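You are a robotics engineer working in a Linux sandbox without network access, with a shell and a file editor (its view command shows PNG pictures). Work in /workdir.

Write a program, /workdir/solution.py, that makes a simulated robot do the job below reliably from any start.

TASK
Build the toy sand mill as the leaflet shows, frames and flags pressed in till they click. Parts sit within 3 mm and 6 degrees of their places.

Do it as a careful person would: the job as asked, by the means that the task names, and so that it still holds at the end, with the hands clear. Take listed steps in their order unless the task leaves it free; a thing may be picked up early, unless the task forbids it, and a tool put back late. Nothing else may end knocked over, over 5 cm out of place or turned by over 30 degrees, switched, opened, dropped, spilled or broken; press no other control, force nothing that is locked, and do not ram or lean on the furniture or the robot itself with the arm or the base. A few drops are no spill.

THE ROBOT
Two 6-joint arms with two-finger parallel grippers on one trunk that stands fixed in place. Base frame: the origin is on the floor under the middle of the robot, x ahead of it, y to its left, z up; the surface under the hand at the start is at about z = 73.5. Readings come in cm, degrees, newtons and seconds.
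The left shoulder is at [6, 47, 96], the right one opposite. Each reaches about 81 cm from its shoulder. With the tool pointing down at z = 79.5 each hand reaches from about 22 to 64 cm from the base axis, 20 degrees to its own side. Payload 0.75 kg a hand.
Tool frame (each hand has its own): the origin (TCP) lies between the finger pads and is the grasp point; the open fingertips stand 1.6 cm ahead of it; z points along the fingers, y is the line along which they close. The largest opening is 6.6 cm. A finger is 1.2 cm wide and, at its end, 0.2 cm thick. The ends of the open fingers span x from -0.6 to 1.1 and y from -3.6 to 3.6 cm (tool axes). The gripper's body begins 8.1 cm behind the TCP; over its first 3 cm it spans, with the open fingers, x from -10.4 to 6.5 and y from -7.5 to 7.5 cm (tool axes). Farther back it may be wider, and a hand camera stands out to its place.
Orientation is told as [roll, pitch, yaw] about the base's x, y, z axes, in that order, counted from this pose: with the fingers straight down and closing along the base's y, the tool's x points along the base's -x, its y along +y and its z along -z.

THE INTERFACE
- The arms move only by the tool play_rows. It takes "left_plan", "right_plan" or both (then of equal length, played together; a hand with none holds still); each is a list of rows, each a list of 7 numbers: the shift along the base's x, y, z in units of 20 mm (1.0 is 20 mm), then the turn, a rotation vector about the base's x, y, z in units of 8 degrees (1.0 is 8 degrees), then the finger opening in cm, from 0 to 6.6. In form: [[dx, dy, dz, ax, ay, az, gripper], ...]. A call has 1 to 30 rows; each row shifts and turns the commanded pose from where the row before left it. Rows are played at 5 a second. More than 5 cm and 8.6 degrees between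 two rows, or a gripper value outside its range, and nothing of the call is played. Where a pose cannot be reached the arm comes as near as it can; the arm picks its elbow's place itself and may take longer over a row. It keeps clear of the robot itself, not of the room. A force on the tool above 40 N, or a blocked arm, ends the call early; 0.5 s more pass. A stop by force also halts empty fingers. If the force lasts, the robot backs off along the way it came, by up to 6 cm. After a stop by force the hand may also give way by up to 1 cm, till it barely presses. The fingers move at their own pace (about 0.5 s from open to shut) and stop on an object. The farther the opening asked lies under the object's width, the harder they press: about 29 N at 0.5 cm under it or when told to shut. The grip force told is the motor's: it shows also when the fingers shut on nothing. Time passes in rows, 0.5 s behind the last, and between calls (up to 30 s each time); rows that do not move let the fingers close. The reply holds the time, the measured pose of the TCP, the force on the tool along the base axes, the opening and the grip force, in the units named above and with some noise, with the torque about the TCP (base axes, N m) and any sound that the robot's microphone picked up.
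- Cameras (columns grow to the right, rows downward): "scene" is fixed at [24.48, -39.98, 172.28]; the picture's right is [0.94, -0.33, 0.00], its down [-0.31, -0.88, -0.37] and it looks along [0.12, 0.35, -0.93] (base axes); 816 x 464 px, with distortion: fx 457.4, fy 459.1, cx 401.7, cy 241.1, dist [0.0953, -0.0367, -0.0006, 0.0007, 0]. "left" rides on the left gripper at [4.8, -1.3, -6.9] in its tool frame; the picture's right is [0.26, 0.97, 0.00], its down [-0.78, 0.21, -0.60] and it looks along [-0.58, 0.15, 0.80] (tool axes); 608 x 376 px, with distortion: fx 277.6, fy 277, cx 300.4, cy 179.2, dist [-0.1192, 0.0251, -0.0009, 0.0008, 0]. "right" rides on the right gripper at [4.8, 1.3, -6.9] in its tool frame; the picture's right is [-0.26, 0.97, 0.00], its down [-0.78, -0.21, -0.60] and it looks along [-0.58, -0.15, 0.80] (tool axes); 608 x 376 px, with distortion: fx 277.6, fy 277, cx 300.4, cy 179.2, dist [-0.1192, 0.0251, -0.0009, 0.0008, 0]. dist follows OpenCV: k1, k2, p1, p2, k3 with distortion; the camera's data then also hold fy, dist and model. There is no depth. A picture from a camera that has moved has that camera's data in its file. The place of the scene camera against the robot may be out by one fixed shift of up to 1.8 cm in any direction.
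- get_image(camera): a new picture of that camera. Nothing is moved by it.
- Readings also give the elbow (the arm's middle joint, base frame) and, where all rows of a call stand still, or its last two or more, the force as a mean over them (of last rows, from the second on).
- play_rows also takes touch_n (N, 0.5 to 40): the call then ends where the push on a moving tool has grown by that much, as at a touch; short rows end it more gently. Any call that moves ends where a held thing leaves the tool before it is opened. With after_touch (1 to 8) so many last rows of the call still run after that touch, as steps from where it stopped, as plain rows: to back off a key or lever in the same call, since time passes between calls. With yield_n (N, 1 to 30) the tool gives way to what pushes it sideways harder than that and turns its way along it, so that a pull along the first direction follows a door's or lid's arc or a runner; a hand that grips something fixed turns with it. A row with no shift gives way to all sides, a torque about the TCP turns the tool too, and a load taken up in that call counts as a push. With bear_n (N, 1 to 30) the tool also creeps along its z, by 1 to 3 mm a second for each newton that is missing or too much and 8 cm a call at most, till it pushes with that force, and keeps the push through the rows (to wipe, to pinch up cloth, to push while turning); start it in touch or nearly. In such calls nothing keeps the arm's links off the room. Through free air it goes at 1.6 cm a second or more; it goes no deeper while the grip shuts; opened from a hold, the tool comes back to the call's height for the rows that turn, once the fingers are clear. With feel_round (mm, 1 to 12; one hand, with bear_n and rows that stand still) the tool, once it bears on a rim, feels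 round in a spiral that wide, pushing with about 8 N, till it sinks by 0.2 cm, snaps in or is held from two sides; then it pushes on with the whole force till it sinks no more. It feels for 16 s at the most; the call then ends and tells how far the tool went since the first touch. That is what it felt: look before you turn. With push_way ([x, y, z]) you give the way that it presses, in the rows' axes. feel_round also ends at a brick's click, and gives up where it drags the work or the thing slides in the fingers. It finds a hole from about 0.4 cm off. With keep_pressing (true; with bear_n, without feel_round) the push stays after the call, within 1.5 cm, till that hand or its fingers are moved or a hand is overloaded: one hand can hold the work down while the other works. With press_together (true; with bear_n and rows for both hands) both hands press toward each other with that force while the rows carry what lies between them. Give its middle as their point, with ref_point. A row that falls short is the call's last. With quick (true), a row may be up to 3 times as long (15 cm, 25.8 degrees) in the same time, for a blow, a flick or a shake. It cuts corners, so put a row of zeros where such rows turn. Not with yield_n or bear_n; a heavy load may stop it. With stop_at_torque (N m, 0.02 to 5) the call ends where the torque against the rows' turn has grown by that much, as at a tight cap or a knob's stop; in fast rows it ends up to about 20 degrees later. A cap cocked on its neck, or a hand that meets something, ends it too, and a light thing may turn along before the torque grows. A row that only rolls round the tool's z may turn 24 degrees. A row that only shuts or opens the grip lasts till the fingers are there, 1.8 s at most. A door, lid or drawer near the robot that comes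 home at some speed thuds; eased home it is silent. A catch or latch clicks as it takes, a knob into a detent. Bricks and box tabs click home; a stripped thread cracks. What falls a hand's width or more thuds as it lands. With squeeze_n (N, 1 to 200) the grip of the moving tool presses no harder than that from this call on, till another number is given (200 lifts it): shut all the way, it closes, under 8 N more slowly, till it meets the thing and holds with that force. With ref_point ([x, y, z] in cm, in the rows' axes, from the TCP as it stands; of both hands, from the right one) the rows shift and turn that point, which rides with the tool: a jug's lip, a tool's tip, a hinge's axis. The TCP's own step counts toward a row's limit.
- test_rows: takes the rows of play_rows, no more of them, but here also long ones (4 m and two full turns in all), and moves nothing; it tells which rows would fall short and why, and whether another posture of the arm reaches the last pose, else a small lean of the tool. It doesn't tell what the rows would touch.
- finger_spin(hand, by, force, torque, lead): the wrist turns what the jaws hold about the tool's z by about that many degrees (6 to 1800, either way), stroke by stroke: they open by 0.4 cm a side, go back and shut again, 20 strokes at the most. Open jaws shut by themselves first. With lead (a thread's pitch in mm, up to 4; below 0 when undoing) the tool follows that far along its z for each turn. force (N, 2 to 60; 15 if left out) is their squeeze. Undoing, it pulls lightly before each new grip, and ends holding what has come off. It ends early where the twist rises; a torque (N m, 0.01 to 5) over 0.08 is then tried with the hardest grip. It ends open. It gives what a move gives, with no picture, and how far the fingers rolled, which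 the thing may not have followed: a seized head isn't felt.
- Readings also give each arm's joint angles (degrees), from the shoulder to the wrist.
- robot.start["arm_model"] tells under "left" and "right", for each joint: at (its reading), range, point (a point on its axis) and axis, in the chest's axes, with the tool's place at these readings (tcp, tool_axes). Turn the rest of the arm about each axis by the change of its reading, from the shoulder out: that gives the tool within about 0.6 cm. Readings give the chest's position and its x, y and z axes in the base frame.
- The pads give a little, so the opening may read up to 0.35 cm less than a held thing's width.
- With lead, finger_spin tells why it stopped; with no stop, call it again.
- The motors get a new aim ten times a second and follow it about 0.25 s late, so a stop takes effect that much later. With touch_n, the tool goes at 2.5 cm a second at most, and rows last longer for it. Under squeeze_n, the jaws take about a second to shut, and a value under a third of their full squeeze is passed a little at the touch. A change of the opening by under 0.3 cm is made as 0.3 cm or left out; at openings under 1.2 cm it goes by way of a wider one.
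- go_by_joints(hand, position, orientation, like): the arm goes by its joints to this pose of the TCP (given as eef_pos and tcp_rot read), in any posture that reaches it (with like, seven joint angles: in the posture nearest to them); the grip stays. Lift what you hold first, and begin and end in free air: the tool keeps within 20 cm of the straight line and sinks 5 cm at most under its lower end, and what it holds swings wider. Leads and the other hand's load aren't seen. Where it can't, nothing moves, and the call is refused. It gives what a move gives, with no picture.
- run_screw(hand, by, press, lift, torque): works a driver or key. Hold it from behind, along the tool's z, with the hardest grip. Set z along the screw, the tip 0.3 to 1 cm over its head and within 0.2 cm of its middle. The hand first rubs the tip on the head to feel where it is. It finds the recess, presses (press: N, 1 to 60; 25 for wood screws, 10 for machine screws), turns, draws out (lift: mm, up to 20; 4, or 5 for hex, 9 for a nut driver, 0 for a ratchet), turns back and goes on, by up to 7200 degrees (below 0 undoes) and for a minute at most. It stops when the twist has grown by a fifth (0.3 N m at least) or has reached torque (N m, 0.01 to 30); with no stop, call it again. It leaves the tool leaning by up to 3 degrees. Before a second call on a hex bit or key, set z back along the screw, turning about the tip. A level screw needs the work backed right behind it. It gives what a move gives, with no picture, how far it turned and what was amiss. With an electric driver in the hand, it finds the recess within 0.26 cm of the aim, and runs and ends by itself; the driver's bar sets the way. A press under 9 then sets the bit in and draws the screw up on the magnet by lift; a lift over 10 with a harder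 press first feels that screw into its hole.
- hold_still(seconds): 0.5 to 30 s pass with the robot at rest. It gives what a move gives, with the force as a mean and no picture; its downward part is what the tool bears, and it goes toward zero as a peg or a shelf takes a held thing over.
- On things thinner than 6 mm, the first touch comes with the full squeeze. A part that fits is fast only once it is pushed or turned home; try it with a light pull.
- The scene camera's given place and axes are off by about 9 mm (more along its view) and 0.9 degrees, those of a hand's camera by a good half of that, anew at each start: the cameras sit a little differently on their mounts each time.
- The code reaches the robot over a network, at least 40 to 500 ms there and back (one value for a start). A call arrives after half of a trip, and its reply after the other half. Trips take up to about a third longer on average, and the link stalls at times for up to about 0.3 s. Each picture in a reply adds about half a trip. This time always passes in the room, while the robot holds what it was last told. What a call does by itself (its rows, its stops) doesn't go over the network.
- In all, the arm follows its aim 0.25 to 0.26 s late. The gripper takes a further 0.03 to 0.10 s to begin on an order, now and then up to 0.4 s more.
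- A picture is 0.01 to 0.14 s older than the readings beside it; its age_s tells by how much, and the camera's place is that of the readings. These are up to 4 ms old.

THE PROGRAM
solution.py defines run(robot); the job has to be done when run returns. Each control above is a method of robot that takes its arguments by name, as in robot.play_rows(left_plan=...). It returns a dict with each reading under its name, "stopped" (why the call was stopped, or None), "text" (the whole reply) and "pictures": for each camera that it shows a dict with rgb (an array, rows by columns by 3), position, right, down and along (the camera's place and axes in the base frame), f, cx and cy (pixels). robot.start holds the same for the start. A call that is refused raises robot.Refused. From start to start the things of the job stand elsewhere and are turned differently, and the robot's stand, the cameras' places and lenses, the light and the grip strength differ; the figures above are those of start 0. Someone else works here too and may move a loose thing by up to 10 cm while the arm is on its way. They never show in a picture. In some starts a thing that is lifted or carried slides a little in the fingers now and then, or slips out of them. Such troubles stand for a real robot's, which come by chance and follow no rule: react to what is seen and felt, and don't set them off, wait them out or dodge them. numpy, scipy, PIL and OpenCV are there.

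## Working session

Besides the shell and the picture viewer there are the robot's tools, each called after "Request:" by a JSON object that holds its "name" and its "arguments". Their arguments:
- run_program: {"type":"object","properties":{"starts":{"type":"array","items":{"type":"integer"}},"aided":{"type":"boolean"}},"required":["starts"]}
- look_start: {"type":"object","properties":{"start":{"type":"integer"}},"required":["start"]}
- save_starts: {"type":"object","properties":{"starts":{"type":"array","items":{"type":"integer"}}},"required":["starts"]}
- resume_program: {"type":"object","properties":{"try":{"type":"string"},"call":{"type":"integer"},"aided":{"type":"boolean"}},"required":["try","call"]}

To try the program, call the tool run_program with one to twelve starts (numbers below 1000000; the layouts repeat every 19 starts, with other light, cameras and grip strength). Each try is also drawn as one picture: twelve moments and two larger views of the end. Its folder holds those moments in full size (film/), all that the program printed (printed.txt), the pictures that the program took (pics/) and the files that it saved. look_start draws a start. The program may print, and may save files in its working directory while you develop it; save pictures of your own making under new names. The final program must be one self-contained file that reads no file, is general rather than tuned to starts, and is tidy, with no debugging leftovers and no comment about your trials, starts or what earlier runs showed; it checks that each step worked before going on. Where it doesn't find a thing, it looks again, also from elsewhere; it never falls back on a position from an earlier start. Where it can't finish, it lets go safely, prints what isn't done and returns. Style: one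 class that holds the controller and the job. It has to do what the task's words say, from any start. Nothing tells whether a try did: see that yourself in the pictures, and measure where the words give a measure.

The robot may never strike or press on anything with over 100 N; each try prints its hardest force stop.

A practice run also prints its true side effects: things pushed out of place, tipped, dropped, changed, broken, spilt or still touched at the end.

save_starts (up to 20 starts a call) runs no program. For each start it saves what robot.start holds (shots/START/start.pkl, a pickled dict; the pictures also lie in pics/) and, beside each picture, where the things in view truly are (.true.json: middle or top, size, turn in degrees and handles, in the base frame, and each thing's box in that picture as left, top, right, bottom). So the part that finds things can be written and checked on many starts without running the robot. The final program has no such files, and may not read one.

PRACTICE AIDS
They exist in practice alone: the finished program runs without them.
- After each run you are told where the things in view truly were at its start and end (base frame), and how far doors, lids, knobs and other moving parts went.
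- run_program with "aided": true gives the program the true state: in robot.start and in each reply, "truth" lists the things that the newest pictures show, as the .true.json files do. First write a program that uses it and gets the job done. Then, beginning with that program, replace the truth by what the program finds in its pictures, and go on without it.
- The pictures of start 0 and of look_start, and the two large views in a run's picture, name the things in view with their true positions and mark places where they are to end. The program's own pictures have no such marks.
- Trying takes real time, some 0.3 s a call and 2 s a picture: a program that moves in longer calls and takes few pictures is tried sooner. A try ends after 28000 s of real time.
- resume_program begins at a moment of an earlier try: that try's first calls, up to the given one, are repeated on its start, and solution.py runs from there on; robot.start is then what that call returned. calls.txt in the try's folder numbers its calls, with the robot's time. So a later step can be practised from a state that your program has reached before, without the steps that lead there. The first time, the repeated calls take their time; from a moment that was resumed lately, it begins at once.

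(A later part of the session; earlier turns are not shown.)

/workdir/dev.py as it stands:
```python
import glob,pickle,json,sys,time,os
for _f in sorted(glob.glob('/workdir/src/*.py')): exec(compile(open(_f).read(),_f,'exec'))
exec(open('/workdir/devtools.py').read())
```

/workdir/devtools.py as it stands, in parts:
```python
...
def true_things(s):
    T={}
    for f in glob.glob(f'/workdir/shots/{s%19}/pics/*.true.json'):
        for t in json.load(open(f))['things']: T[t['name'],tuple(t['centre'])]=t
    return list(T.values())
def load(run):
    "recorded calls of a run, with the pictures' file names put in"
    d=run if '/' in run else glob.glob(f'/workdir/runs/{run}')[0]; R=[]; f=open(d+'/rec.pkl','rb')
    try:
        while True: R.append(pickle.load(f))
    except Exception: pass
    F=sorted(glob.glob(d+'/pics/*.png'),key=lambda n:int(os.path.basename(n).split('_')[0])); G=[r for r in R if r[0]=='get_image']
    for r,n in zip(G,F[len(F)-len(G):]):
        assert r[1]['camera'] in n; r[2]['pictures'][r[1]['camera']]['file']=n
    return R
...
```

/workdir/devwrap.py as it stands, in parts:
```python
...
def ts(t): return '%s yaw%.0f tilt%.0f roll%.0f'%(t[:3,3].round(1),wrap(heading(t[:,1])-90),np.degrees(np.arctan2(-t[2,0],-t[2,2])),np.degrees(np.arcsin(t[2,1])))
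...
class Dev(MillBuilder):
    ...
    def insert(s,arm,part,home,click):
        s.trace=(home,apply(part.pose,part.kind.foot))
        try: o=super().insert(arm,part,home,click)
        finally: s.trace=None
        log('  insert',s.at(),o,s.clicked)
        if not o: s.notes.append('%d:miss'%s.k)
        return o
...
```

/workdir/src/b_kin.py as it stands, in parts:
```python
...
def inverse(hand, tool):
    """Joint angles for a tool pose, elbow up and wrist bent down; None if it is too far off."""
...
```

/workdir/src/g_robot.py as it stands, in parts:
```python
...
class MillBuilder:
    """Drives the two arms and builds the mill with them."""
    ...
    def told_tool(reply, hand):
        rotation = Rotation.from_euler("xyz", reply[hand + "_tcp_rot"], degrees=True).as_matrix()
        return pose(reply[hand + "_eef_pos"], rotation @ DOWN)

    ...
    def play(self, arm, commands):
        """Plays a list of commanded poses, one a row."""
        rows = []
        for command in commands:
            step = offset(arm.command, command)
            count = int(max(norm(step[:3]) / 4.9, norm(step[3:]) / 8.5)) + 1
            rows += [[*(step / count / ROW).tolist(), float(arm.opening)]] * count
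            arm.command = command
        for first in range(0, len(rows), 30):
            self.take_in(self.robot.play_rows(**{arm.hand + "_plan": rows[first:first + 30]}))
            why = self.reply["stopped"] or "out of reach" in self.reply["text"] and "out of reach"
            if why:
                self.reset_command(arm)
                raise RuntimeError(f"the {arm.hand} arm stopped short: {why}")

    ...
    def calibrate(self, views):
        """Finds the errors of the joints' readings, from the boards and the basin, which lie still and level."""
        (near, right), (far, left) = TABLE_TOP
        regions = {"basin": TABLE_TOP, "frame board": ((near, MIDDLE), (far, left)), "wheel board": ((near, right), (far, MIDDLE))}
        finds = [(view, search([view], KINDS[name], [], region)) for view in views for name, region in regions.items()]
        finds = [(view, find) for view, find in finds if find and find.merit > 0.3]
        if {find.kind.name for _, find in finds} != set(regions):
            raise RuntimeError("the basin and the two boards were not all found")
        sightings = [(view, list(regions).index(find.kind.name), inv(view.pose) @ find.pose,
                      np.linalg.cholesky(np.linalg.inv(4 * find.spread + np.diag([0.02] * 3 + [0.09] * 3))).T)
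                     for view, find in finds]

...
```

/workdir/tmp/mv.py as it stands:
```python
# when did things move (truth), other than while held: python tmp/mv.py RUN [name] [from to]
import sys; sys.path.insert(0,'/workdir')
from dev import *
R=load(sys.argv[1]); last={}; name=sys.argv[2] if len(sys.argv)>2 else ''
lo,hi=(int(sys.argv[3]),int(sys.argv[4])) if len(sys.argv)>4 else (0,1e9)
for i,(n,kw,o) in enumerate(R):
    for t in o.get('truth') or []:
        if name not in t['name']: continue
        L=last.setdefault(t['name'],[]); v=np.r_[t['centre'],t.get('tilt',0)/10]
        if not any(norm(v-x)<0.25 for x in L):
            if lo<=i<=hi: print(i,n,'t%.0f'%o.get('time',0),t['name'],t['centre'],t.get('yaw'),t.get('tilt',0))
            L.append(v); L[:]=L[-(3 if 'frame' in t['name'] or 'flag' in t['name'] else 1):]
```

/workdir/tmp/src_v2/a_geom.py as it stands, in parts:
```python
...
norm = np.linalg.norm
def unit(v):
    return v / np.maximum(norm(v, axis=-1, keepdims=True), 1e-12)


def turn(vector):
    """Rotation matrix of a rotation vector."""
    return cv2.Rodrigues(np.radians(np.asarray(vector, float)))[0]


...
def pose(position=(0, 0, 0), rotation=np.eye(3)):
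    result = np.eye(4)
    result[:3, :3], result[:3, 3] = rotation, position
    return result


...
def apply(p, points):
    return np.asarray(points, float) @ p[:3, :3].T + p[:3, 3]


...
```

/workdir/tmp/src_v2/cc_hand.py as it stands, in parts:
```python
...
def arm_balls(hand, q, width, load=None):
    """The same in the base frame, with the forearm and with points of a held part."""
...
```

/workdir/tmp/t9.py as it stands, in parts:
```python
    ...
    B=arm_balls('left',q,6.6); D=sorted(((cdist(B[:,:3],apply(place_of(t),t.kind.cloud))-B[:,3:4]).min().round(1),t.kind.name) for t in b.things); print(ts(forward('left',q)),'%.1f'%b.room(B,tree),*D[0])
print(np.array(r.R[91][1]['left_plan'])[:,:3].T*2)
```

```bash
cd /workdir && python - <<'E'
import sys; sys.path.insert(0,'/workdir/tmp')
from vf import *
for run,I in (('014_start9',(402,404,405,613,614,627)),('014_start16',(544,545))):
  R=load(run)
  for i in I:
    o=R[i][2]; F=np.array(o['right_wrist_force']); M=np.array(o['right_moment']); T=MillBuilder.told_tool(o,'right'); r=np.cross(F,M)/(F@F)*100
    print(i,ts(T),F,M,'tool',T[:3,:3].T@r,'dir',T[:3,:3].T@unit(F))
E
grep "STEP\|placed\|MISH" runs/014_start5/log.txt | cut -c1-170 | head -18; sed -n '/STEP 1 /,/STEP 2/p' runs/014_start5/log.txt | grep " at \|push\|!!" | tail -12 | cut -c1-130;  python tmp/mv.py 014_start5 basin 60 200
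```

```text
402 [ 52.9 -38.7  82. ] yaw-72 tilt-51 roll2 [-13.4   0.4  25.2] [-3.03 -0.91 -0.77] tool [-5.6  -0.59 -9.59] dir [ 0.8  -0.4  -0.44]
404 [ 53.6 -38.6  81.6] yaw-72 tilt-50 roll5 [-12.4   0.3  33.8] [-3.99 -1.42 -1.18] tool [ -6.75   0.03 -10.15] dir [ 0.81 -0.24 -0.54]
405 [ 53.5 -38.7  81.7] yaw-71 tilt-50 roll5 [-4.8  0.9  3.3] [-0.59 -0.3  -0.28] tool [ -1.85  -0.51 -11.08] dir [ 0.74 -0.67 -0.09]
613 [ 58.4 -45.9  78.5] yaw-90 tilt-38 roll2 [-9.   3.3  8.9] [-0.32 -0.5  -0.02] tool [ 0.52  2.7  -3.56] dir [ 0.63 -0.66 -0.41]
614 [ 58.6 -45.9  78.4] yaw-90 tilt-38 roll3 [-2.2  1.2 15.9] [-0.63 -0.65  0.02] tool [-2.67  4.04 -2.84] dir [ 0.67 -0.08 -0.74]
627 [ 58.4 -45.9  78.4] yaw-90 tilt-39 roll4 [-6.8  2.4 22.5] [-0.68 -0.93 -0.07] tool [-1.44  3.82 -2.67] dir [ 0.68 -0.23 -0.7 ]
544 [ 63.4 -37.8  77.1] yaw88 tilt53 roll-0 [10.6 -3.6 10.6] [-1.18  0.39  0.33] tool [ 4.09  2.06 -5.43] dir [-0.42 -0.7  -0.58]
545 [ 63.5 -37.9  77.1] yaw88 tilt53 roll-0 [-8.6 -1.4 20.5] [-1.57  0.25 -0.09] tool [ 4.7   0.8  -4.81] dir [-0.69  0.38 -0.61]
 placed [50 t96 cpu59] basin [0.89 1.22] [35.14 -6.57 74.3 ] [  1.3  -0.1 -45. ] TRUE [0.  0.  0.8] y0 t1 basin [39.7, -11.0, 76.4] -77.0
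STEP 0 cup [50 t96 cpu59]
 placed [87 t140 cpu63] cup [0.15 0.44] [-0.01  0.15  0.43] [ 0.4 -0.3 89.4] TRUE [-0.07  0.21  1.3 ] y-43 t3 basin [34.9, -6.9, 74.8] -45.0
STEP 1 red frame [87 t140 cpu63]
 placed [123 t187 cpu66] red frame [0.14 0.76] [ 4.24 -0.06  1.67] [  0.9  -0.7 179.8] TRUE [4.45 0.07 5.3 ] y-1 t3 [-5.16 19.16  5.6 ] y-49 t0 basin [34.8, -6.8, 74.8] -
STEP 2 red frame [123 t187 cpu66]
 placed [254 t317 cpu73] red frame [2.   0.29] [-0.37  0.36  6.59] [176.3  -1.6   6.3] TRUE [ 4.46 -0.01  5.3 ] y-1 t3 [-4.72  1.    7.7 ] y0 t2 basin [34.6, -7.5, 74.8] 
MISHAP [254 t317 cpu73] the red frame does not go in
 placed [267 t337 cpu73] red frame [0.14 0.2 ] [45.2  10.57 75.73] [ 0.7 -0.3 86. ] TRUE [ 4.46 -0.01  5.3 ] y-1 t3 [-4.72  1.    7.7 ] y0 t2 basin [34.6, -7.5, 74.8] -44
 placed [302 t374 cpu76] red frame [0.05 0.47] [-4.19 -0.01  1.58] [  0.1  -0.7 179.9] TRUE [4.24 0.   5.6 ] y-1 t0 [-4.17  0.07  5.6 ] y0 t0 basin [34.2, -7.6, 74.3] -45
STEP 3 yellow wheel [302 t374 cpu76]
 placed [345 t427 cpu79] yellow wheel [0.05 1.28] [-0.01 -0.05  5.82] [  -1.   -27.9 -177.1] TRUE [0.  0.  5.8] y0 t11 basin [34.2, -7.6, 74.3] -46.0
STEP 4 green deck [345 t427 cpu79]
 placed [379 t469 cpu82] green deck [0.05 0.24] [-0.   -0.09  9.63] [  0.2  -0.2 179.6] TRUE [ 0.   0.  10.2] y0 t0 basin [34.3, -7.8, 74.3] -46.0
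STEP 5 orange frame [379 t469 cpu82]
 placed [430 t523 cpu87] orange frame [0.03 0.31] [ 4.19 -0.04 10.79] [  0.5  -0.3 179.7] TRUE [ 4.17  0.   13.7 ] y-1 t0 [-1.97 15.81  5.  ] y-48 t0 basin [34.1, -7.5, 7
STEP 6 orange frame [430 t523 cpu87]
 placed [464 t562 cpu90] orange frame [0.02 0.33] [-4.2   0.   10.84] [  0.1  -0.3 179.9] TRUE [ 4.17  0.   13.7 ] y0 t0 [-4.17 -0.   13.7 ] y0 t0 basin [34.2, -7.6, 74.3
     at [ 0.06 -0.14  1.  ]
     at [ 0.06 -0.14  1.  ]
     at [ 0.05 -0.14  0.98]
     at [ 0.04 -0.13  0.76]
     at [ 0.04 -0.21  0.44]
     at [ 0.04 -0.14  0.08]
   push [117 t180 cpu66] [-0. -0. -3.] [-0.    0.07  0.08 -0.    0.   -0.02] [2.3, -6.9, 9.8] w 4.29
  !! [118 t181 cpu66] ['heard: snap']
     at [ 0.   -0.08 -0.01]
   push [118 t181 cpu66] [-0. -0. -8.] [-0.03  0.14 -0.01 -0.07  0.07  0.03] [-0.9, 3.2, 11.4] w 4.29
     at [-0.01 -0.06  0.  ]
   push [119 t182 cpu66] [0. 0. 0.] [0.   0.01 0.01 0.07 0.07 0.  ] [3.8, -7.0, -0.3] w 4.29
118 play_rows t181 blue mill basin [34.9, -6.8, 74.8] -45.0 3
169 play_rows t236 blue mill basin [34.9, -7.1, 74.8] -45.0 5
174 play_rows t242 blue mill basin [34.8, -7.3, 74.8] -45.0 3
```

```bash
cd /workdir && python - <<'E'
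import sys; sys.path.insert(0,'/workdir/tmp')
from vf import *
for d in sorted(glob.glob('runs/0*')):
  if not os.path.exists(d+'/rec.pkl'): continue
  for i,(n,kw,o) in enumerate(load(d)):
    t=o.get('text','')
    if 'out of reach' in t:
        h='left' if 'left_plan' in kw else 'right'; T=MillBuilder.told_tool(o,h); q=inverse(h,T)
        if q is None: continue
        B=arm_balls(h,q,6.6); k=(norm(B[:,:2],axis=1)-B[:,3]).argmin(); print(d[5:],i,h[0],ts(T),q.round(),k,B[k,:4].round(1),t[t.index('(row')+1:][:60])
for s in range(19):
    T={t['name']:t for t in true_things(s)}; C=[]
    for n,sd in (('frame board',-1),('wheel board',1)):
        P=pose(T[n]['centre'],turn(Z*(T[n]['yaw']+90))); C.append(apply(P,[(-14,sd*11.5,0),(14,sd*11.5,0)])[:,:2].round(0).astype(int).tolist())
    print(s,*C,end=' | ')
E
```

```text
010_start0 61 r [25.6 -6.2 81.6] yaw18 tilt40 roll-3 [ 79.  27. 113. -65.  40. 112.] 101 [13.2 -9.4 96.9  3.5] row 20: the arm would meet the robot's body; short by 1.3 cm
010_start10 62 r [26.8 -4.  80.8] yaw7 tilt36 roll2 [ 77.  32. 103. -53.  43. 111.] 101 [15.2 -6.  96.9  3.5] row 13: the arm would meet the robot's body; short by 3.8 cm
014_start15 68 r [ 23.2 -11.5  82.9] yaw30 tilt41 roll-1 [ 79.  15. 132. -83.  30. 122.] 24 [13.6 -9.6 88.7  1.3] row 21: the arm would meet the robot's body; short by 1.1 cm
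014_start15 97 r [ 23.8 -11.5  82.2] yaw29 tilt40 roll0 [ 77.  16. 132. -84.  29. 125.] 24 [14.3 -9.5 88.2  1.3] row 1: the arm would meet the robot's body; short by 1.4 cm 
014_start15 125 r [ 23.9 -11.7  82. ] yaw28 tilt39 roll1 [ 77.  17. 132. -86.  28. 127.] 24 [14.6 -9.7 88.2  1.3] row 1: the arm would meet the robot's body; short by 1.7 cm 
014_start15 152 r [ 23.9 -11.9  81.8] yaw28 tilt39 roll2 [ 76.  16. 133. -86.  26. 128.] 24 [14.7 -9.9 88.2  1.3] row 1: the arm would meet the robot's body; short by 1.7 cm 
014_start15 182 r [ 24.  -12.2  81.6] yaw27 tilt38 roll3 [ 75.  16. 133. -88.  25. 130.] 24 [ 14.9 -10.1  88.1   1.3] row 1: the arm would meet the robot's body; short by 1.7 cm 
0 [[30, 7], [58, 7]] [[30, -21], [58, -21]] | 1 [[35, 7], [63, 7]] [[36, -20], [64, -21]] | 2 [[27, 8], [55, 6]] [[28, -24], [56, -21]] | 3 [[30, 17], [58, 17]] [[30, -11], [58, -11]] | 4 [[30, 7], [58, 7]] [[31, -22], [59, -23]] | 5 [[21, 3], [49, 1]] [[25, -29], [53, -29]] | 6 [[25, 12], [53, 12]] [[25, -16], [53, -16]] | 7 [[25, 2], [53, 2]] [[25, -26], [53, -26]] | 8 [[34, 14], [62, 13]] [[35, -16], [63, -16]] | 9 [[30, 7], [58, 7]] [[30, -21], [58, -21]] | 10 [[24, 17], [52, 17]] [[26, -11], [54, -11]] | 11 [[29, 18], [57, 17]] [[30, -11], [58, -11]] | 12 [[25, 12], [52, 13]] [[25, -16], [53, -16]] | 13 [[30, 17], [58, 17]] [[30, -11], [58, -11]] | 14 [[30, 12], [58, 12]] [[26, -21], [54, -15]] | 15 [[30, 12], [58, 12]] [[30, -16], [58, -16]] | 16 [[29, 14], [57, 12]] [[31, -16], [59, -15]] | 17 [[30, 17], [58, 17]] [[30, -11], [58, -11]] | 18 [[24, 13], [52, 14]] [[25, -16], [53, -16]] | 
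```

```bash
cd /workdir && ls && wc -l src/*.py && cat build.sh && sed -n 1,420p src/g_robot.py
```

```text
base.py
build.sh
dev.py
devtools.py
devwrap.py
e1.py
e2.py
e3.py
e4.py
e5.py
ed.py
kin.py
par.sh
pics
runs
shapes.py
shots
solution.py
src
start0
t_full.py
t_joint.py
t_survey.py
tmp
   80 src/a_geom.py
   94 src/b_kin.py
   92 src/c_mesh.py
   51 src/cc_hand.py
  213 src/d_parts.py
  298 src/e_vision.py
  158 src/f_search.py
  716 src/g_robot.py
 1702 total
#!/bin/bash
# build.sh [tail]: concatenates the sources; with a tail, a development version
cd /workdir; cat $(ls src/*.py | LC_ALL=C sort) > solution.py
if [ -n "$1" ]; then cat devtools.py devwrap.py $1 >> solution.py; fi
python -c "import ast;ast.parse(open('solution.py').read())" && wc -l solution.py
# --------------------------------------------------------------------------------- controller

ROW = np.array([2.0, 2, 2, 8, 8, 8])                        # One unit of each number of a row.
SPRING = np.array([200.0, 246, 170, 90, 90, 60])            # Each joint's stiffness in N m per radian.
SIGHT = {hand: unit(np.array([-0.45, -0.12 * side, 0.885])) for hand, side in SIDE.items()}   # Between the fingers.

# Where the left hand looks to see its half of the table, and how it is turned: x, y, yaw, tilt.
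SURVEY = (43, 22, 0, -5), (47, -2, -60, 8), (42, 20, -100, -5), (38, 38, -10, -10), (55, 27, 0, 0), (42, 30, 70, 0)
MIDDLE = -4.0       # The y of the line between the two halves.
WORK_AREA = (27, -56), (50, 48)     # Where a part may be put down for a while.
SLACK, LEAST_SLACK = 1.2, 0.7       # How much wider than a part the fingers open.
HANDS_APART = 4.5   # The room that the two hands leave between them.


class MillBuilder:
    """Drives the two arms and builds the mill with them."""

    def __init__(self, robot):
        self.robot = robot
        self.arms = {hand: self.new_arm(hand) for hand in SIDE}
        self.things, self.basin, self.boards = [], None, []
        self.clicked = False
        self.take_in(robot.start)

    # ------------------------------------------------------------------------------ readings

    @staticmethod
    def told_tool(reply, hand):
        rotation = Rotation.from_euler("xyz", reply[hand + "_tcp_rot"], degrees=True).as_matrix()
        return pose(reply[hand + "_eef_pos"], rotation @ DOWN)

    @staticmethod
    def told_camera(picture):
        axes = np.array([picture["right"], picture["down"], picture["along"]]).T
        return pose(picture["position"], Rotation.from_matrix(axes).as_matrix())

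    def new_arm(self, hand):
        """An arm's state.  `bias` is what its true joint angles have more than the readings."""
        tool, picture = self.told_tool(self.robot.start, hand), self.robot.start["pictures"][hand]
        mount = inv(tool) @ self.told_camera(picture)
        return SimpleNamespace(
            hand=hand, command=tool, opening=WIDEST, bias=np.zeros(6),
            told_mount=mount, mount=mount, white=white_of(picture["rgb"]))

    def set_joints(self, arm, told):
        arm.q = inverse(arm.hand, told) + arm.bias
        arm.pose = forward(arm.hand, arm.q)

    def take_in(self, reply):
        self.reply = reply
        self.clicked |= any("heard" in line and ("snap" in line or "click" in line) for line in reply["text"].split("\n"))
        for hand, arm in self.arms.items():
            self.set_joints(arm, self.told_tool(reply, hand))
            arm.width = reply[hand + "_width"]

    def look(self, arm, picture=None):
        """A view from this arm's camera."""
        picture = picture or self.robot.get_image(camera=arm.hand)["pictures"][arm.hand]
        self.set_joints(arm, self.told_camera(picture) @ inv(arm.told_mount))
        view = make_view(picture, arm.white, arm.pose @ arm.mount)
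        view.arm, view.readings = arm, arm.q - arm.bias
        for hand, each in self.arms.items():
            view.tools[hand] = each.pose
            block_fingers(view, each.pose, each.width)
        return view

    # -------------------------------------------------------------------------------- motion

    @staticmethod
    def command_for(arm, q, way=0.0):
        """The pose to ask for so that the joints, which move the given way, end at these angles."""
        return forward(arm.hand, q - arm.bias - lag(q - arm.bias, way))

    def play(self, arm, commands):
        """Plays a list of commanded poses, one a row."""
        rows = []
        for command in commands:
            step = offset(arm.command, command)
            count = int(max(norm(step[:3]) / 4.9, norm(step[3:]) / 8.5)) + 1
            rows += [[*(step / count / ROW).tolist(), float(arm.opening)]] * count
            arm.command = command
        for first in range(0, len(rows), 30):
            self.take_in(self.robot.play_rows(**{arm.hand + "_plan": rows[first:first + 30]}))
            why = self.reply["stopped"] or "out of reach" in self.reply["text"] and "out of reach"
            if why:
                self.reset_command(arm)
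                raise RuntimeError(f"the {arm.hand} arm stopped short: {why}")

    def reset_command(self, arm):
        """Commands an arm to stay where it is, so that its command is known again."""
        arm.command = self.command_for(arm, arm.q)
        angles = Rotation.from_matrix(arm.command[:3, :3] @ DOWN).as_euler("xyz", degrees=True)
        with suppress(self.robot.Refused):
            self.take_in(self.robot.go_by_joints(hand=arm.hand, position=arm.command[:3, 3].tolist(),
                                                 orientation=angles.tolist(), like=self.reply[arm.hand + "_joint angles"]))

    def glide(self, arm, stops, step, rest=0):
        """Moves the joints through these stops, `step` cm a row, and lets them rest for some rows."""
        path = joint_path(arm.hand, [arm.q, *stops], step)
        commands = [self.command_for(arm, b, b - a) for a, b in zip([arm.q] * 2 + path, path)]
        self.play(arm, commands + commands[-1:] * rest)

    def set_fingers(self, arm, opening):
        arm.opening = min(opening, WIDEST)
        self.play(arm, [arm.command] * 2)

    # ---------------------------------------------------------------------- finding things

    def fit_mount(self, arm, picture):
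        """Finds where the camera truly sits on the hand, from the outlines of the fingers."""
        view = self.look(arm, picture)
        view.pose, view.blocked = arm.mount, 0 * view.blocked
        fingers = SimpleNamespace(mesh=mesh(finger_faces(arm.width, (3.4, 0))), colour="black", core=None)
        loosen(view, 0.5, 0.4)
        fit([view], [thing(fingers, pose())], (30, 20, 12, 7, 5, 3, 2, 2))
        arm.mount = view.pose

    @staticmethod
    def aimed(arm, point, yaw, tilt, distance):
        """The tool pose from which the camera sees a point between the fingers."""
        return pose(point, attitude(yaw, tilt)) @ pose(-arm.mount[:3, 3] - distance * SIGHT[arm.hand])

    def survey_poses(self, arm):
        side = SIDE[arm.hand]
        return [self.aimed(arm, (x, MIDDLE - side * (y - MIDDLE), TABLE), -side * yaw, tilt, 39) for x, y, yaw, tilt in SURVEY]

    def calibrate(self, views):
        """Finds the errors of the joints' readings, from the boards and the basin, which lie still and level."""
        (near, right), (far, left) = TABLE_TOP
        regions = {"basin": TABLE_TOP, "frame board": ((near, MIDDLE), (far, left)), "wheel board": ((near, right), (far, MIDDLE))}
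        finds = [(view, search([view], KINDS[name], [], region)) for view in views for name, region in regions.items()]
        finds = [(view, find) for view, find in finds if find and find.merit > 0.3]
        if {find.kind.name for _, find in finds} != set(regions):
            raise RuntimeError("the basin and the two boards were not all found")
        sightings = [(view, list(regions).index(find.kind.name), inv(view.pose) @ find.pose,
                      np.linalg.cholesky(np.linalg.inv(4 * find.spread + np.diag([0.02] * 3 + [0.09] * 3))).T)
                     for view, find in finds]

        def unpack(numbers):
            return (dict(zip(SIDE, numbers[:12].reshape(2, 6))),
                    [pose((x, y, TABLE), turn(yaw * Z)) for x, y, yaw in numbers[12:].reshape(3, 3)])

        def errors(numbers):
            biases, places = unpack(numbers)
            result = [numbers[:12] / 2.5]
            for view, index, relative, weight in sightings:
                seen = forward(view.arm.hand, view.readings + biases[view.arm.hand]) @ view.arm.mount @ relative
                result.append(weight @ offset(nearest_twin(KINDS["basin"], seen, places[index]), places[index]))
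            return np.concatenate(result)

        best = [max((find for _, find in finds if find.kind.name == name), key=lambda find: find.merit) for name in regions]
        numbers = np.r_[np.zeros(12), np.ravel([(*find.pose[:2, 3], heading(find.pose[:, 0])) for find in best])]
        for loss in ("soft_l1", "cauchy"):
            numbers = least_squares(errors, numbers, loss=loss, f_scale=2.0, max_nfev=25).x
        biases, places = unpack(numbers)
        for hand, arm in self.arms.items():
            arm.bias = biases[hand]
        for view in views:
            view.pose = forward(view.arm.hand, view.readings + view.arm.bias) @ view.arm.mount
        self.things = [thing(KINDS[name], place) for name, place in zip(regions, places)]
        self.basin, *self.boards = self.things
        self.take_in(self.reply)

    def survey(self):
        """Looks the table over with both hands and finds every part."""
        views = []
        for hand, arm in self.arms.items():
            self.fit_mount(arm, self.robot.start["pictures"][hand])
            views.append(self.look(arm, self.robot.start["pictures"][hand]))
            self.reset_command(arm)
        for hand, arm in self.arms.items():
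            self.park(self.arms[OTHER[hand]])
            for tool in self.survey_poses(arm):
                self.travel(arm, tool)
                views.append(self.look(arm))
        self.calibrate(views)
        self.read_label(views)
        for name, _, _ in LEAFLET:
            for _ in range(1 + KINDS[name].clicks):
                part = search(views[2:], KINDS[name], self.things)
                if convincing(part):
                    self.things.append(part)

    def read_label(self, views):
        """Turns the basin's axes so that its label, which is not blue, is at -y."""
        strip = np.linspace((-2.5, -4.2, 0.4), (2.5, -4.2, 0.4), 12)
        yellow = np.zeros(2)
        for view in views:
            pixels = pixels_of(view, apply(self.basin.pose, [strip, strip * (1, -1, 1)]))
            colours = sample(view.image, pixels)
            yellow += (in_picture(view, pixels) & (colours[..., 0] - colours[..., 2] > 0.12)).sum(1)
        if yellow[1] > yellow[0]:
            self.basin.pose = self.basin.pose @ self.basin.kind.twins[1]

    def others(self, part):
        return [each for each in self.things if each is not part]

    def group(self, base):
        """A base and all that is set into it."""
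        return [each for each in self.things if base is each or base is each.base]

    def vantage(self, arm, point, yaw, distance):
        """A free pose from which the hand sees a point from above, turned about as asked, or None."""
        tree, options = self.obstacles(), []
        for more, tilt, farther in product(range(-180, 180, 15), (-10, 0, 12, 25), (0, 2, 4, 9, 15)):
            tool = self.aimed(arm, point, yaw + more, tilt, distance + farther)
            q = posture(arm.hand, tool)
            if q is not None and tool[2, 3] > TABLE + 12.5:
                options.append((strain(q) + abs(more) / 40 + abs(tilt) / 15 + farther / 4, q, tool))
        options.sort(key=lambda option: option[0])
        return next((tool for _, q, tool in options if self.room(arm_balls(arm.hand, q, WIDEST), tree) > 2), None)

    def find(self, its_kind, near=None, known=None):
        """Looks for a part that is none of the known things: around a point first, then all over the table."""
        arms = [arm for arm in self.arms.values() if not self.load_of(arm)]
        stops = [(arm, tool) for arm in arms for tool in self.survey_poses(arm)]
        if near is not None:
            arms.sort(key=lambda arm: norm(near - SHOULDER[arm.hand]))
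            point = np.r_[near[:2], TABLE + 1]
            stops[:0] = [(arm, self.vantage(arm, point, heading(point - SHOULDER[arm.hand]) + more, 34))
                         for arm in arms for more in (0, 70, -70)]
        views, tree = [], self.obstacles()
        for arm, tool in stops:
            if tool is None or self.room(arm_balls(arm.hand, inverse(arm.hand, tool), WIDEST), tree) < 1:
                continue
            arm.opening = WIDEST
            self.travel(arm, tool)
            views.append(self.look(arm))
            part = search(views[-3:], its_kind, known or self.things) if len(views) > 1 else None
            if convincing(part):
                return part
        raise RuntimeError(f"no {its_kind.name} was found")

    def find_again(self, part):
        """Looks for a part, or for the basin with all that is in it, that is not where it was."""
        known = [each for each in self.others(part) if each.base is not part]
        found = self.find(part.kind, middle_of(part), known)
        part.pose, part.base, part.lost = nearest_twin(part.kind, found.pose, place_of(part)), None, False

    @staticmethod
    def lose(part, why):
        attach(part, None)
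        part.lost = True
        raise RuntimeError(f"the {part.kind.name} {why}")

    # ------------------------------------------------------------------------ keeping clear

    def load_of(self, arm):
        return next((part for part in self.things if part.base is arm), None)

    def floor(self, points):
        """Height of the table or of a board under each point."""
        on_board = [(np.abs(apply(inv(board.pose), points)[:, :2]) - BOARD_HALF < 0.15).all(1) for board in self.boards]
        return TABLE + BOARD * np.any(on_board, 0)

    def obstacles(self, without=None, extra=()):
        """Points of all that stands on the table and on the boards, ready to be asked for the nearest."""
        standing = [each for each in self.others(without) if not (each.base and each.base.hand)]
        points = np.vstack([0 * Z] + [apply(place_of(each), each.kind.cloud) for each in (*standing, *extra)])
        return cKDTree(points[np.abs(points[:, 2] - self.floor(points) + 0.4) > 0.65], balanced_tree=False)

    def room(self, balls, tree):
        """The room that a hand has beyond what it needs.  The fingertips may touch the floor."""
        centres, radius, need = balls[:, :3], balls[:, 3], balls[:, 4]
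        beside = tree.query(centres, eps=0.1, distance_upper_bound=7.5)[0]
        return (np.minimum(beside, centres[:, 2] - self.floor(centres) + 0.6) - radius - need).min()

    def route(self, arm, tool):
        """The lowest way to a pose over all that stands between: joint stops, and whether it is clear."""
        hand, tree, load = arm.hand, self.obstacles(), self.load_of(arm)
        other, width = self.arms[OTHER[hand]], max(arm.width, arm.opening)
        its_balls = arm_balls(other.hand, other.q, other.width)
        points = load and apply(load.pose, thinned(load.kind.cloud, 1.2))
        end, best = inverse(hand, tool), None
        if end is None:
            raise RuntimeError(f"the {hand} arm does not reach that far")
        for more in (None, 0, 3, 6, 10, 14, 19, 25):
            top = max(arm.pose[2, 3], tool[2, 3]) + (more or 0)
            stops = [inverse(hand, raised(hand, p, top - p[2, 3])) for p in (arm.pose, tool) if top > p[2, 3] + 0.5]
            stops = [np.clip(q, JOINT_LOW, JOINT_HIGH) for q in stops if more is not None] + [end]
            balls = [arm_balls(hand, q, width, points) for q in [arm.q] + joint_path(hand, [arm.q] + stops, 2.5)]
            gaps = np.array([gap_between(each, its_balls) for each in balls])
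            spare = np.array([self.room(each, tree) for each in balls])
            gone = np.cumsum([0] + [norm(b - a, axis=1).mean() for a, b in zip(balls, balls[1:])])
            need = np.minimum(np.minimum(spare[0] + 0.25 * gone, spare[-1] + 0.25 * (gone[-1] - gone)) - 0.5, 2.0)
            margin = min((spare - need).min(), (gaps.min() + 1 - min(HANDS_APART, gaps[0])) / 2)
            if margin > -0.1:
                return stops, True
            if not best or margin > best[0] + 0.1:
                best = margin, stops
        return best[1], False

    def travel(self, arm, tool):
        """Takes a hand to a pose in free air.  The other one makes way if it has to."""
        stops, clear = self.route(arm, tool)
        other = self.arms[OTHER[arm.hand]]
        if not clear and norm(offset(other.pose, self.parked(other))[:3]) > 3:
            self.glide(other, self.route(other, self.parked(other))[0], 3.0)
            stops, _ = self.route(arm, tool)
        self.glide(arm, stops, 2.2 if self.load_of(arm) else 3.5)

    @staticmethod
    def parked(arm):
        return pose((32, -38 * SIDE[arm.hand], 103), attitude(18 * SIDE[arm.hand]))

    def park(self, arm):
        self.travel(arm, self.parked(arm))

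    # ---------------------------------------------------------------------------- fine moves

    def nudge(self, arm, tool, point):
        """One short step toward a pose.  What counts most is a point given in the tool's axes.  Returns what is left."""
        here, there = arm.pose @ pose(point), tool @ pose(point)
        weight = np.array([50, 50, 30, 3, 3, 4])
        slope = weight[:, None] * jacobian(arm.hand, arm.q, here[:3, 3])
        way = np.linalg.solve(slope.T @ slope + 2 * np.eye(6), slope.T @ (weight * offset(here, there)))
        self.glide(arm, [arm.q + way], 0.7, 1)
        return offset(arm.pose @ pose(point), there)

    def settle(self, arm, tool, point, tolerance, tries=4):
        """Steps till the point is within the tolerance and the hand is straight."""
        for _ in range(tries):
            error = self.nudge(arm, tool, point)
            if norm(error[:2]) < tolerance and abs(error[2]) < 0.25 and norm(error[3:]) < 1:
                break

    def lift(self, arm, by, step=0.5):
        """Moves the hand straight from where it is."""
        count = int(norm(by) / 1.5) + 1
        stops = [inverse(arm.hand, moved(arm.pose, by * (k + 1) / count)) for k in range(count)]
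        if any(q is None or q[2] < JOINT_LOW[2] - 6 for q in stops):
            stops = [inverse(arm.hand, raised(arm.hand, arm.pose, by[2]))]
        self.glide(arm, stops, step)

    def push(self, arm, q, point, force, rows=3):
        """Winds up the soft joints so that, at these angles, a point presses with this force and no other."""
        slope = jacobian(arm.hand, q, point)[:3]
        wind = np.degrees(np.degrees(slope.T @ force) / 100 / SPRING)
        start, end = inverse(arm.hand, arm.command), inverse(arm.hand, self.command_for(arm, q + wind, wind))
        self.play(arm, [forward(arm.hand, each) for each in np.linspace(start, end, rows + 1)[1:]])

    # ------------------------------------------------------------------------------ planning

    @staticmethod
    def site(its_pose, base=None, supports=()):
        """A place for a part, in the axes of its base."""
        return SimpleNamespace(pose=its_pose, base=base, supports=supports)

    @staticmethod
    def site_pose(site):
        """Where a site is now, following the parts on which it lies."""
        shifts = [offset(site.pose, each.pose @ inv(each.seat) @ site.pose) for each in site.supports if each.kind.axis is None]
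        shifts += [np.r_[apply(each.pose, apply(inv(each.seat), site.pose[:3, 3])) - site.pose[:3, 3], 0 * Z]
                   for each in site.supports if each.kind.axis is Z]
        return carrier_of(site) @ moved(site.pose, *np.mean(shifts or [np.zeros(6)], 0).reshape(2, 3))

    def way_in(self, part, site, hand):
        """The shifts from a site through which a hand brings a part: from above and from its own side.

        The funnel and the sieve come down beside the mill and go in level, under a pennant.
        """
        along, across = carrier_of(site)[:3, :2].T
        inward = unit((SHOULDER[hand] - self.site_pose(site)[:3, 3]) * (1, 1, 0))
        sideways = np.cross(Z, inward)
        lead = 0.8 * inward + np.copysign(0.65, sideways @ along) * sideways
        way = [1.6 * lead + 2.2 * Z, 1.1 * lead + 0.9 * Z]
        if site.base is self.basin and part.kind.name in ("funnel", "sieve"):
            beside = along + np.copysign(3.2, across @ inward) * across
            way = [beside + 4.5 * Z, beside + 0.55 * Z, 0.55 * beside + 0.4 * Z]
        return np.array(way + [0.55 * lead + 0.38 * Z]) + part.kind.entry * Z

    def above_floor(self, tool, width):
        """The tool pose raised so that the fingertips just touch the floor, if they were below it."""
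        tips = apply(tool, fingertips(width))
        return moved(tool, np.clip((self.floor(tips) - tips[:, 2]).max(), 0, 0.6) * Z)

    def holds(self, part, place, ways, slack, grips=None, least=-0.2):
        """The hands and grips that can hold a part in this place and along each hand's way, with cost and tool pose."""
        place = levelled(part.kind, place)
        tree, around, found = self.obstacles(part, [thing(part.kind, place)]), self.obstacles(part), {}
        for hand, (number, each) in product(ways, enumerate(grips or part.kind.grips)):
            width, options = min(each.width + slack, WIDEST), []
            for twin in part.kind.twins:
                tool = place @ twin @ each.tool
                if tool[2, 2] < -0.42 and abs(tool[2, 1]) < 0.65 and posture(hand, tool) is not None:
                    stops = [self.above_floor(tool, width)] + [moved(tool, shift) for shift in ways[hand]]
                    joints = [posture(hand, stop) for stop in stops]
                    cost = max(map(strain, joints)) + 2 * (1 + tool[2, 2]) + 12 * tool[2, 1] ** 2 + each.cost / 2
                    options.append((cost, tool, joints))
            best = np.inf
            for cost, tool, joints in sorted(options, key=lambda option: option[0]):
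                if cost >= best:
                    break
                spare = self.room(arm_balls(hand, joints[0], width), tree)
                for q in joints[1:] if spare > least else ():
                    spare = min(spare, self.room(arm_balls(hand, q, each.width), around))
                cost += 14 * max(0.4 - spare, 0) ** 2
                if spare > least and cost < best:
                    best, found[hand, number] = cost, SimpleNamespace(cost=cost, tool=tool)
        return found

    def site_holds(self, part, site):
        ways = {hand: self.way_in(part, site, hand)[:-1] for hand in SIDE}
        return self.holds(part, self.site_pose(site), ways, LEAST_SLACK if site.base is self.basin else SLACK)

    @staticmethod
    def link(here, there):
        """The cheapest hold that two places have in common, and its cost."""
        return min(((here[key].cost + there[key].cost, key) for key in here if key in there), default=(np.inf, None))

    def free_spots(self, part):
        """Level spots with room around them, the best first, each with the height of its floor."""
        (near, right), (far, left) = WORK_AREA
        spots = np.array([(x, y, TABLE + 2) for x in range(near, far) for y in range(right, left)])
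        room = np.minimum(self.obstacles(part).query(spots)[0], 10)
        for board in self.boards:
            edge = np.abs((np.abs(apply(inv(board.pose), spots)[:, :2]) - BOARD_HALF).max(1))
            room[edge < 0.5 * (part.kind.mesh.high - part.kind.mesh.low).max()] = 0
        shoulder = min(SHOULDER.values(), key=lambda each: norm(each - middle_of(part)))
        merit = room - 0.4 * np.maximum(np.abs(norm((spots - shoulder)[:, :2], axis=1) - 40) - 6, 0)
```

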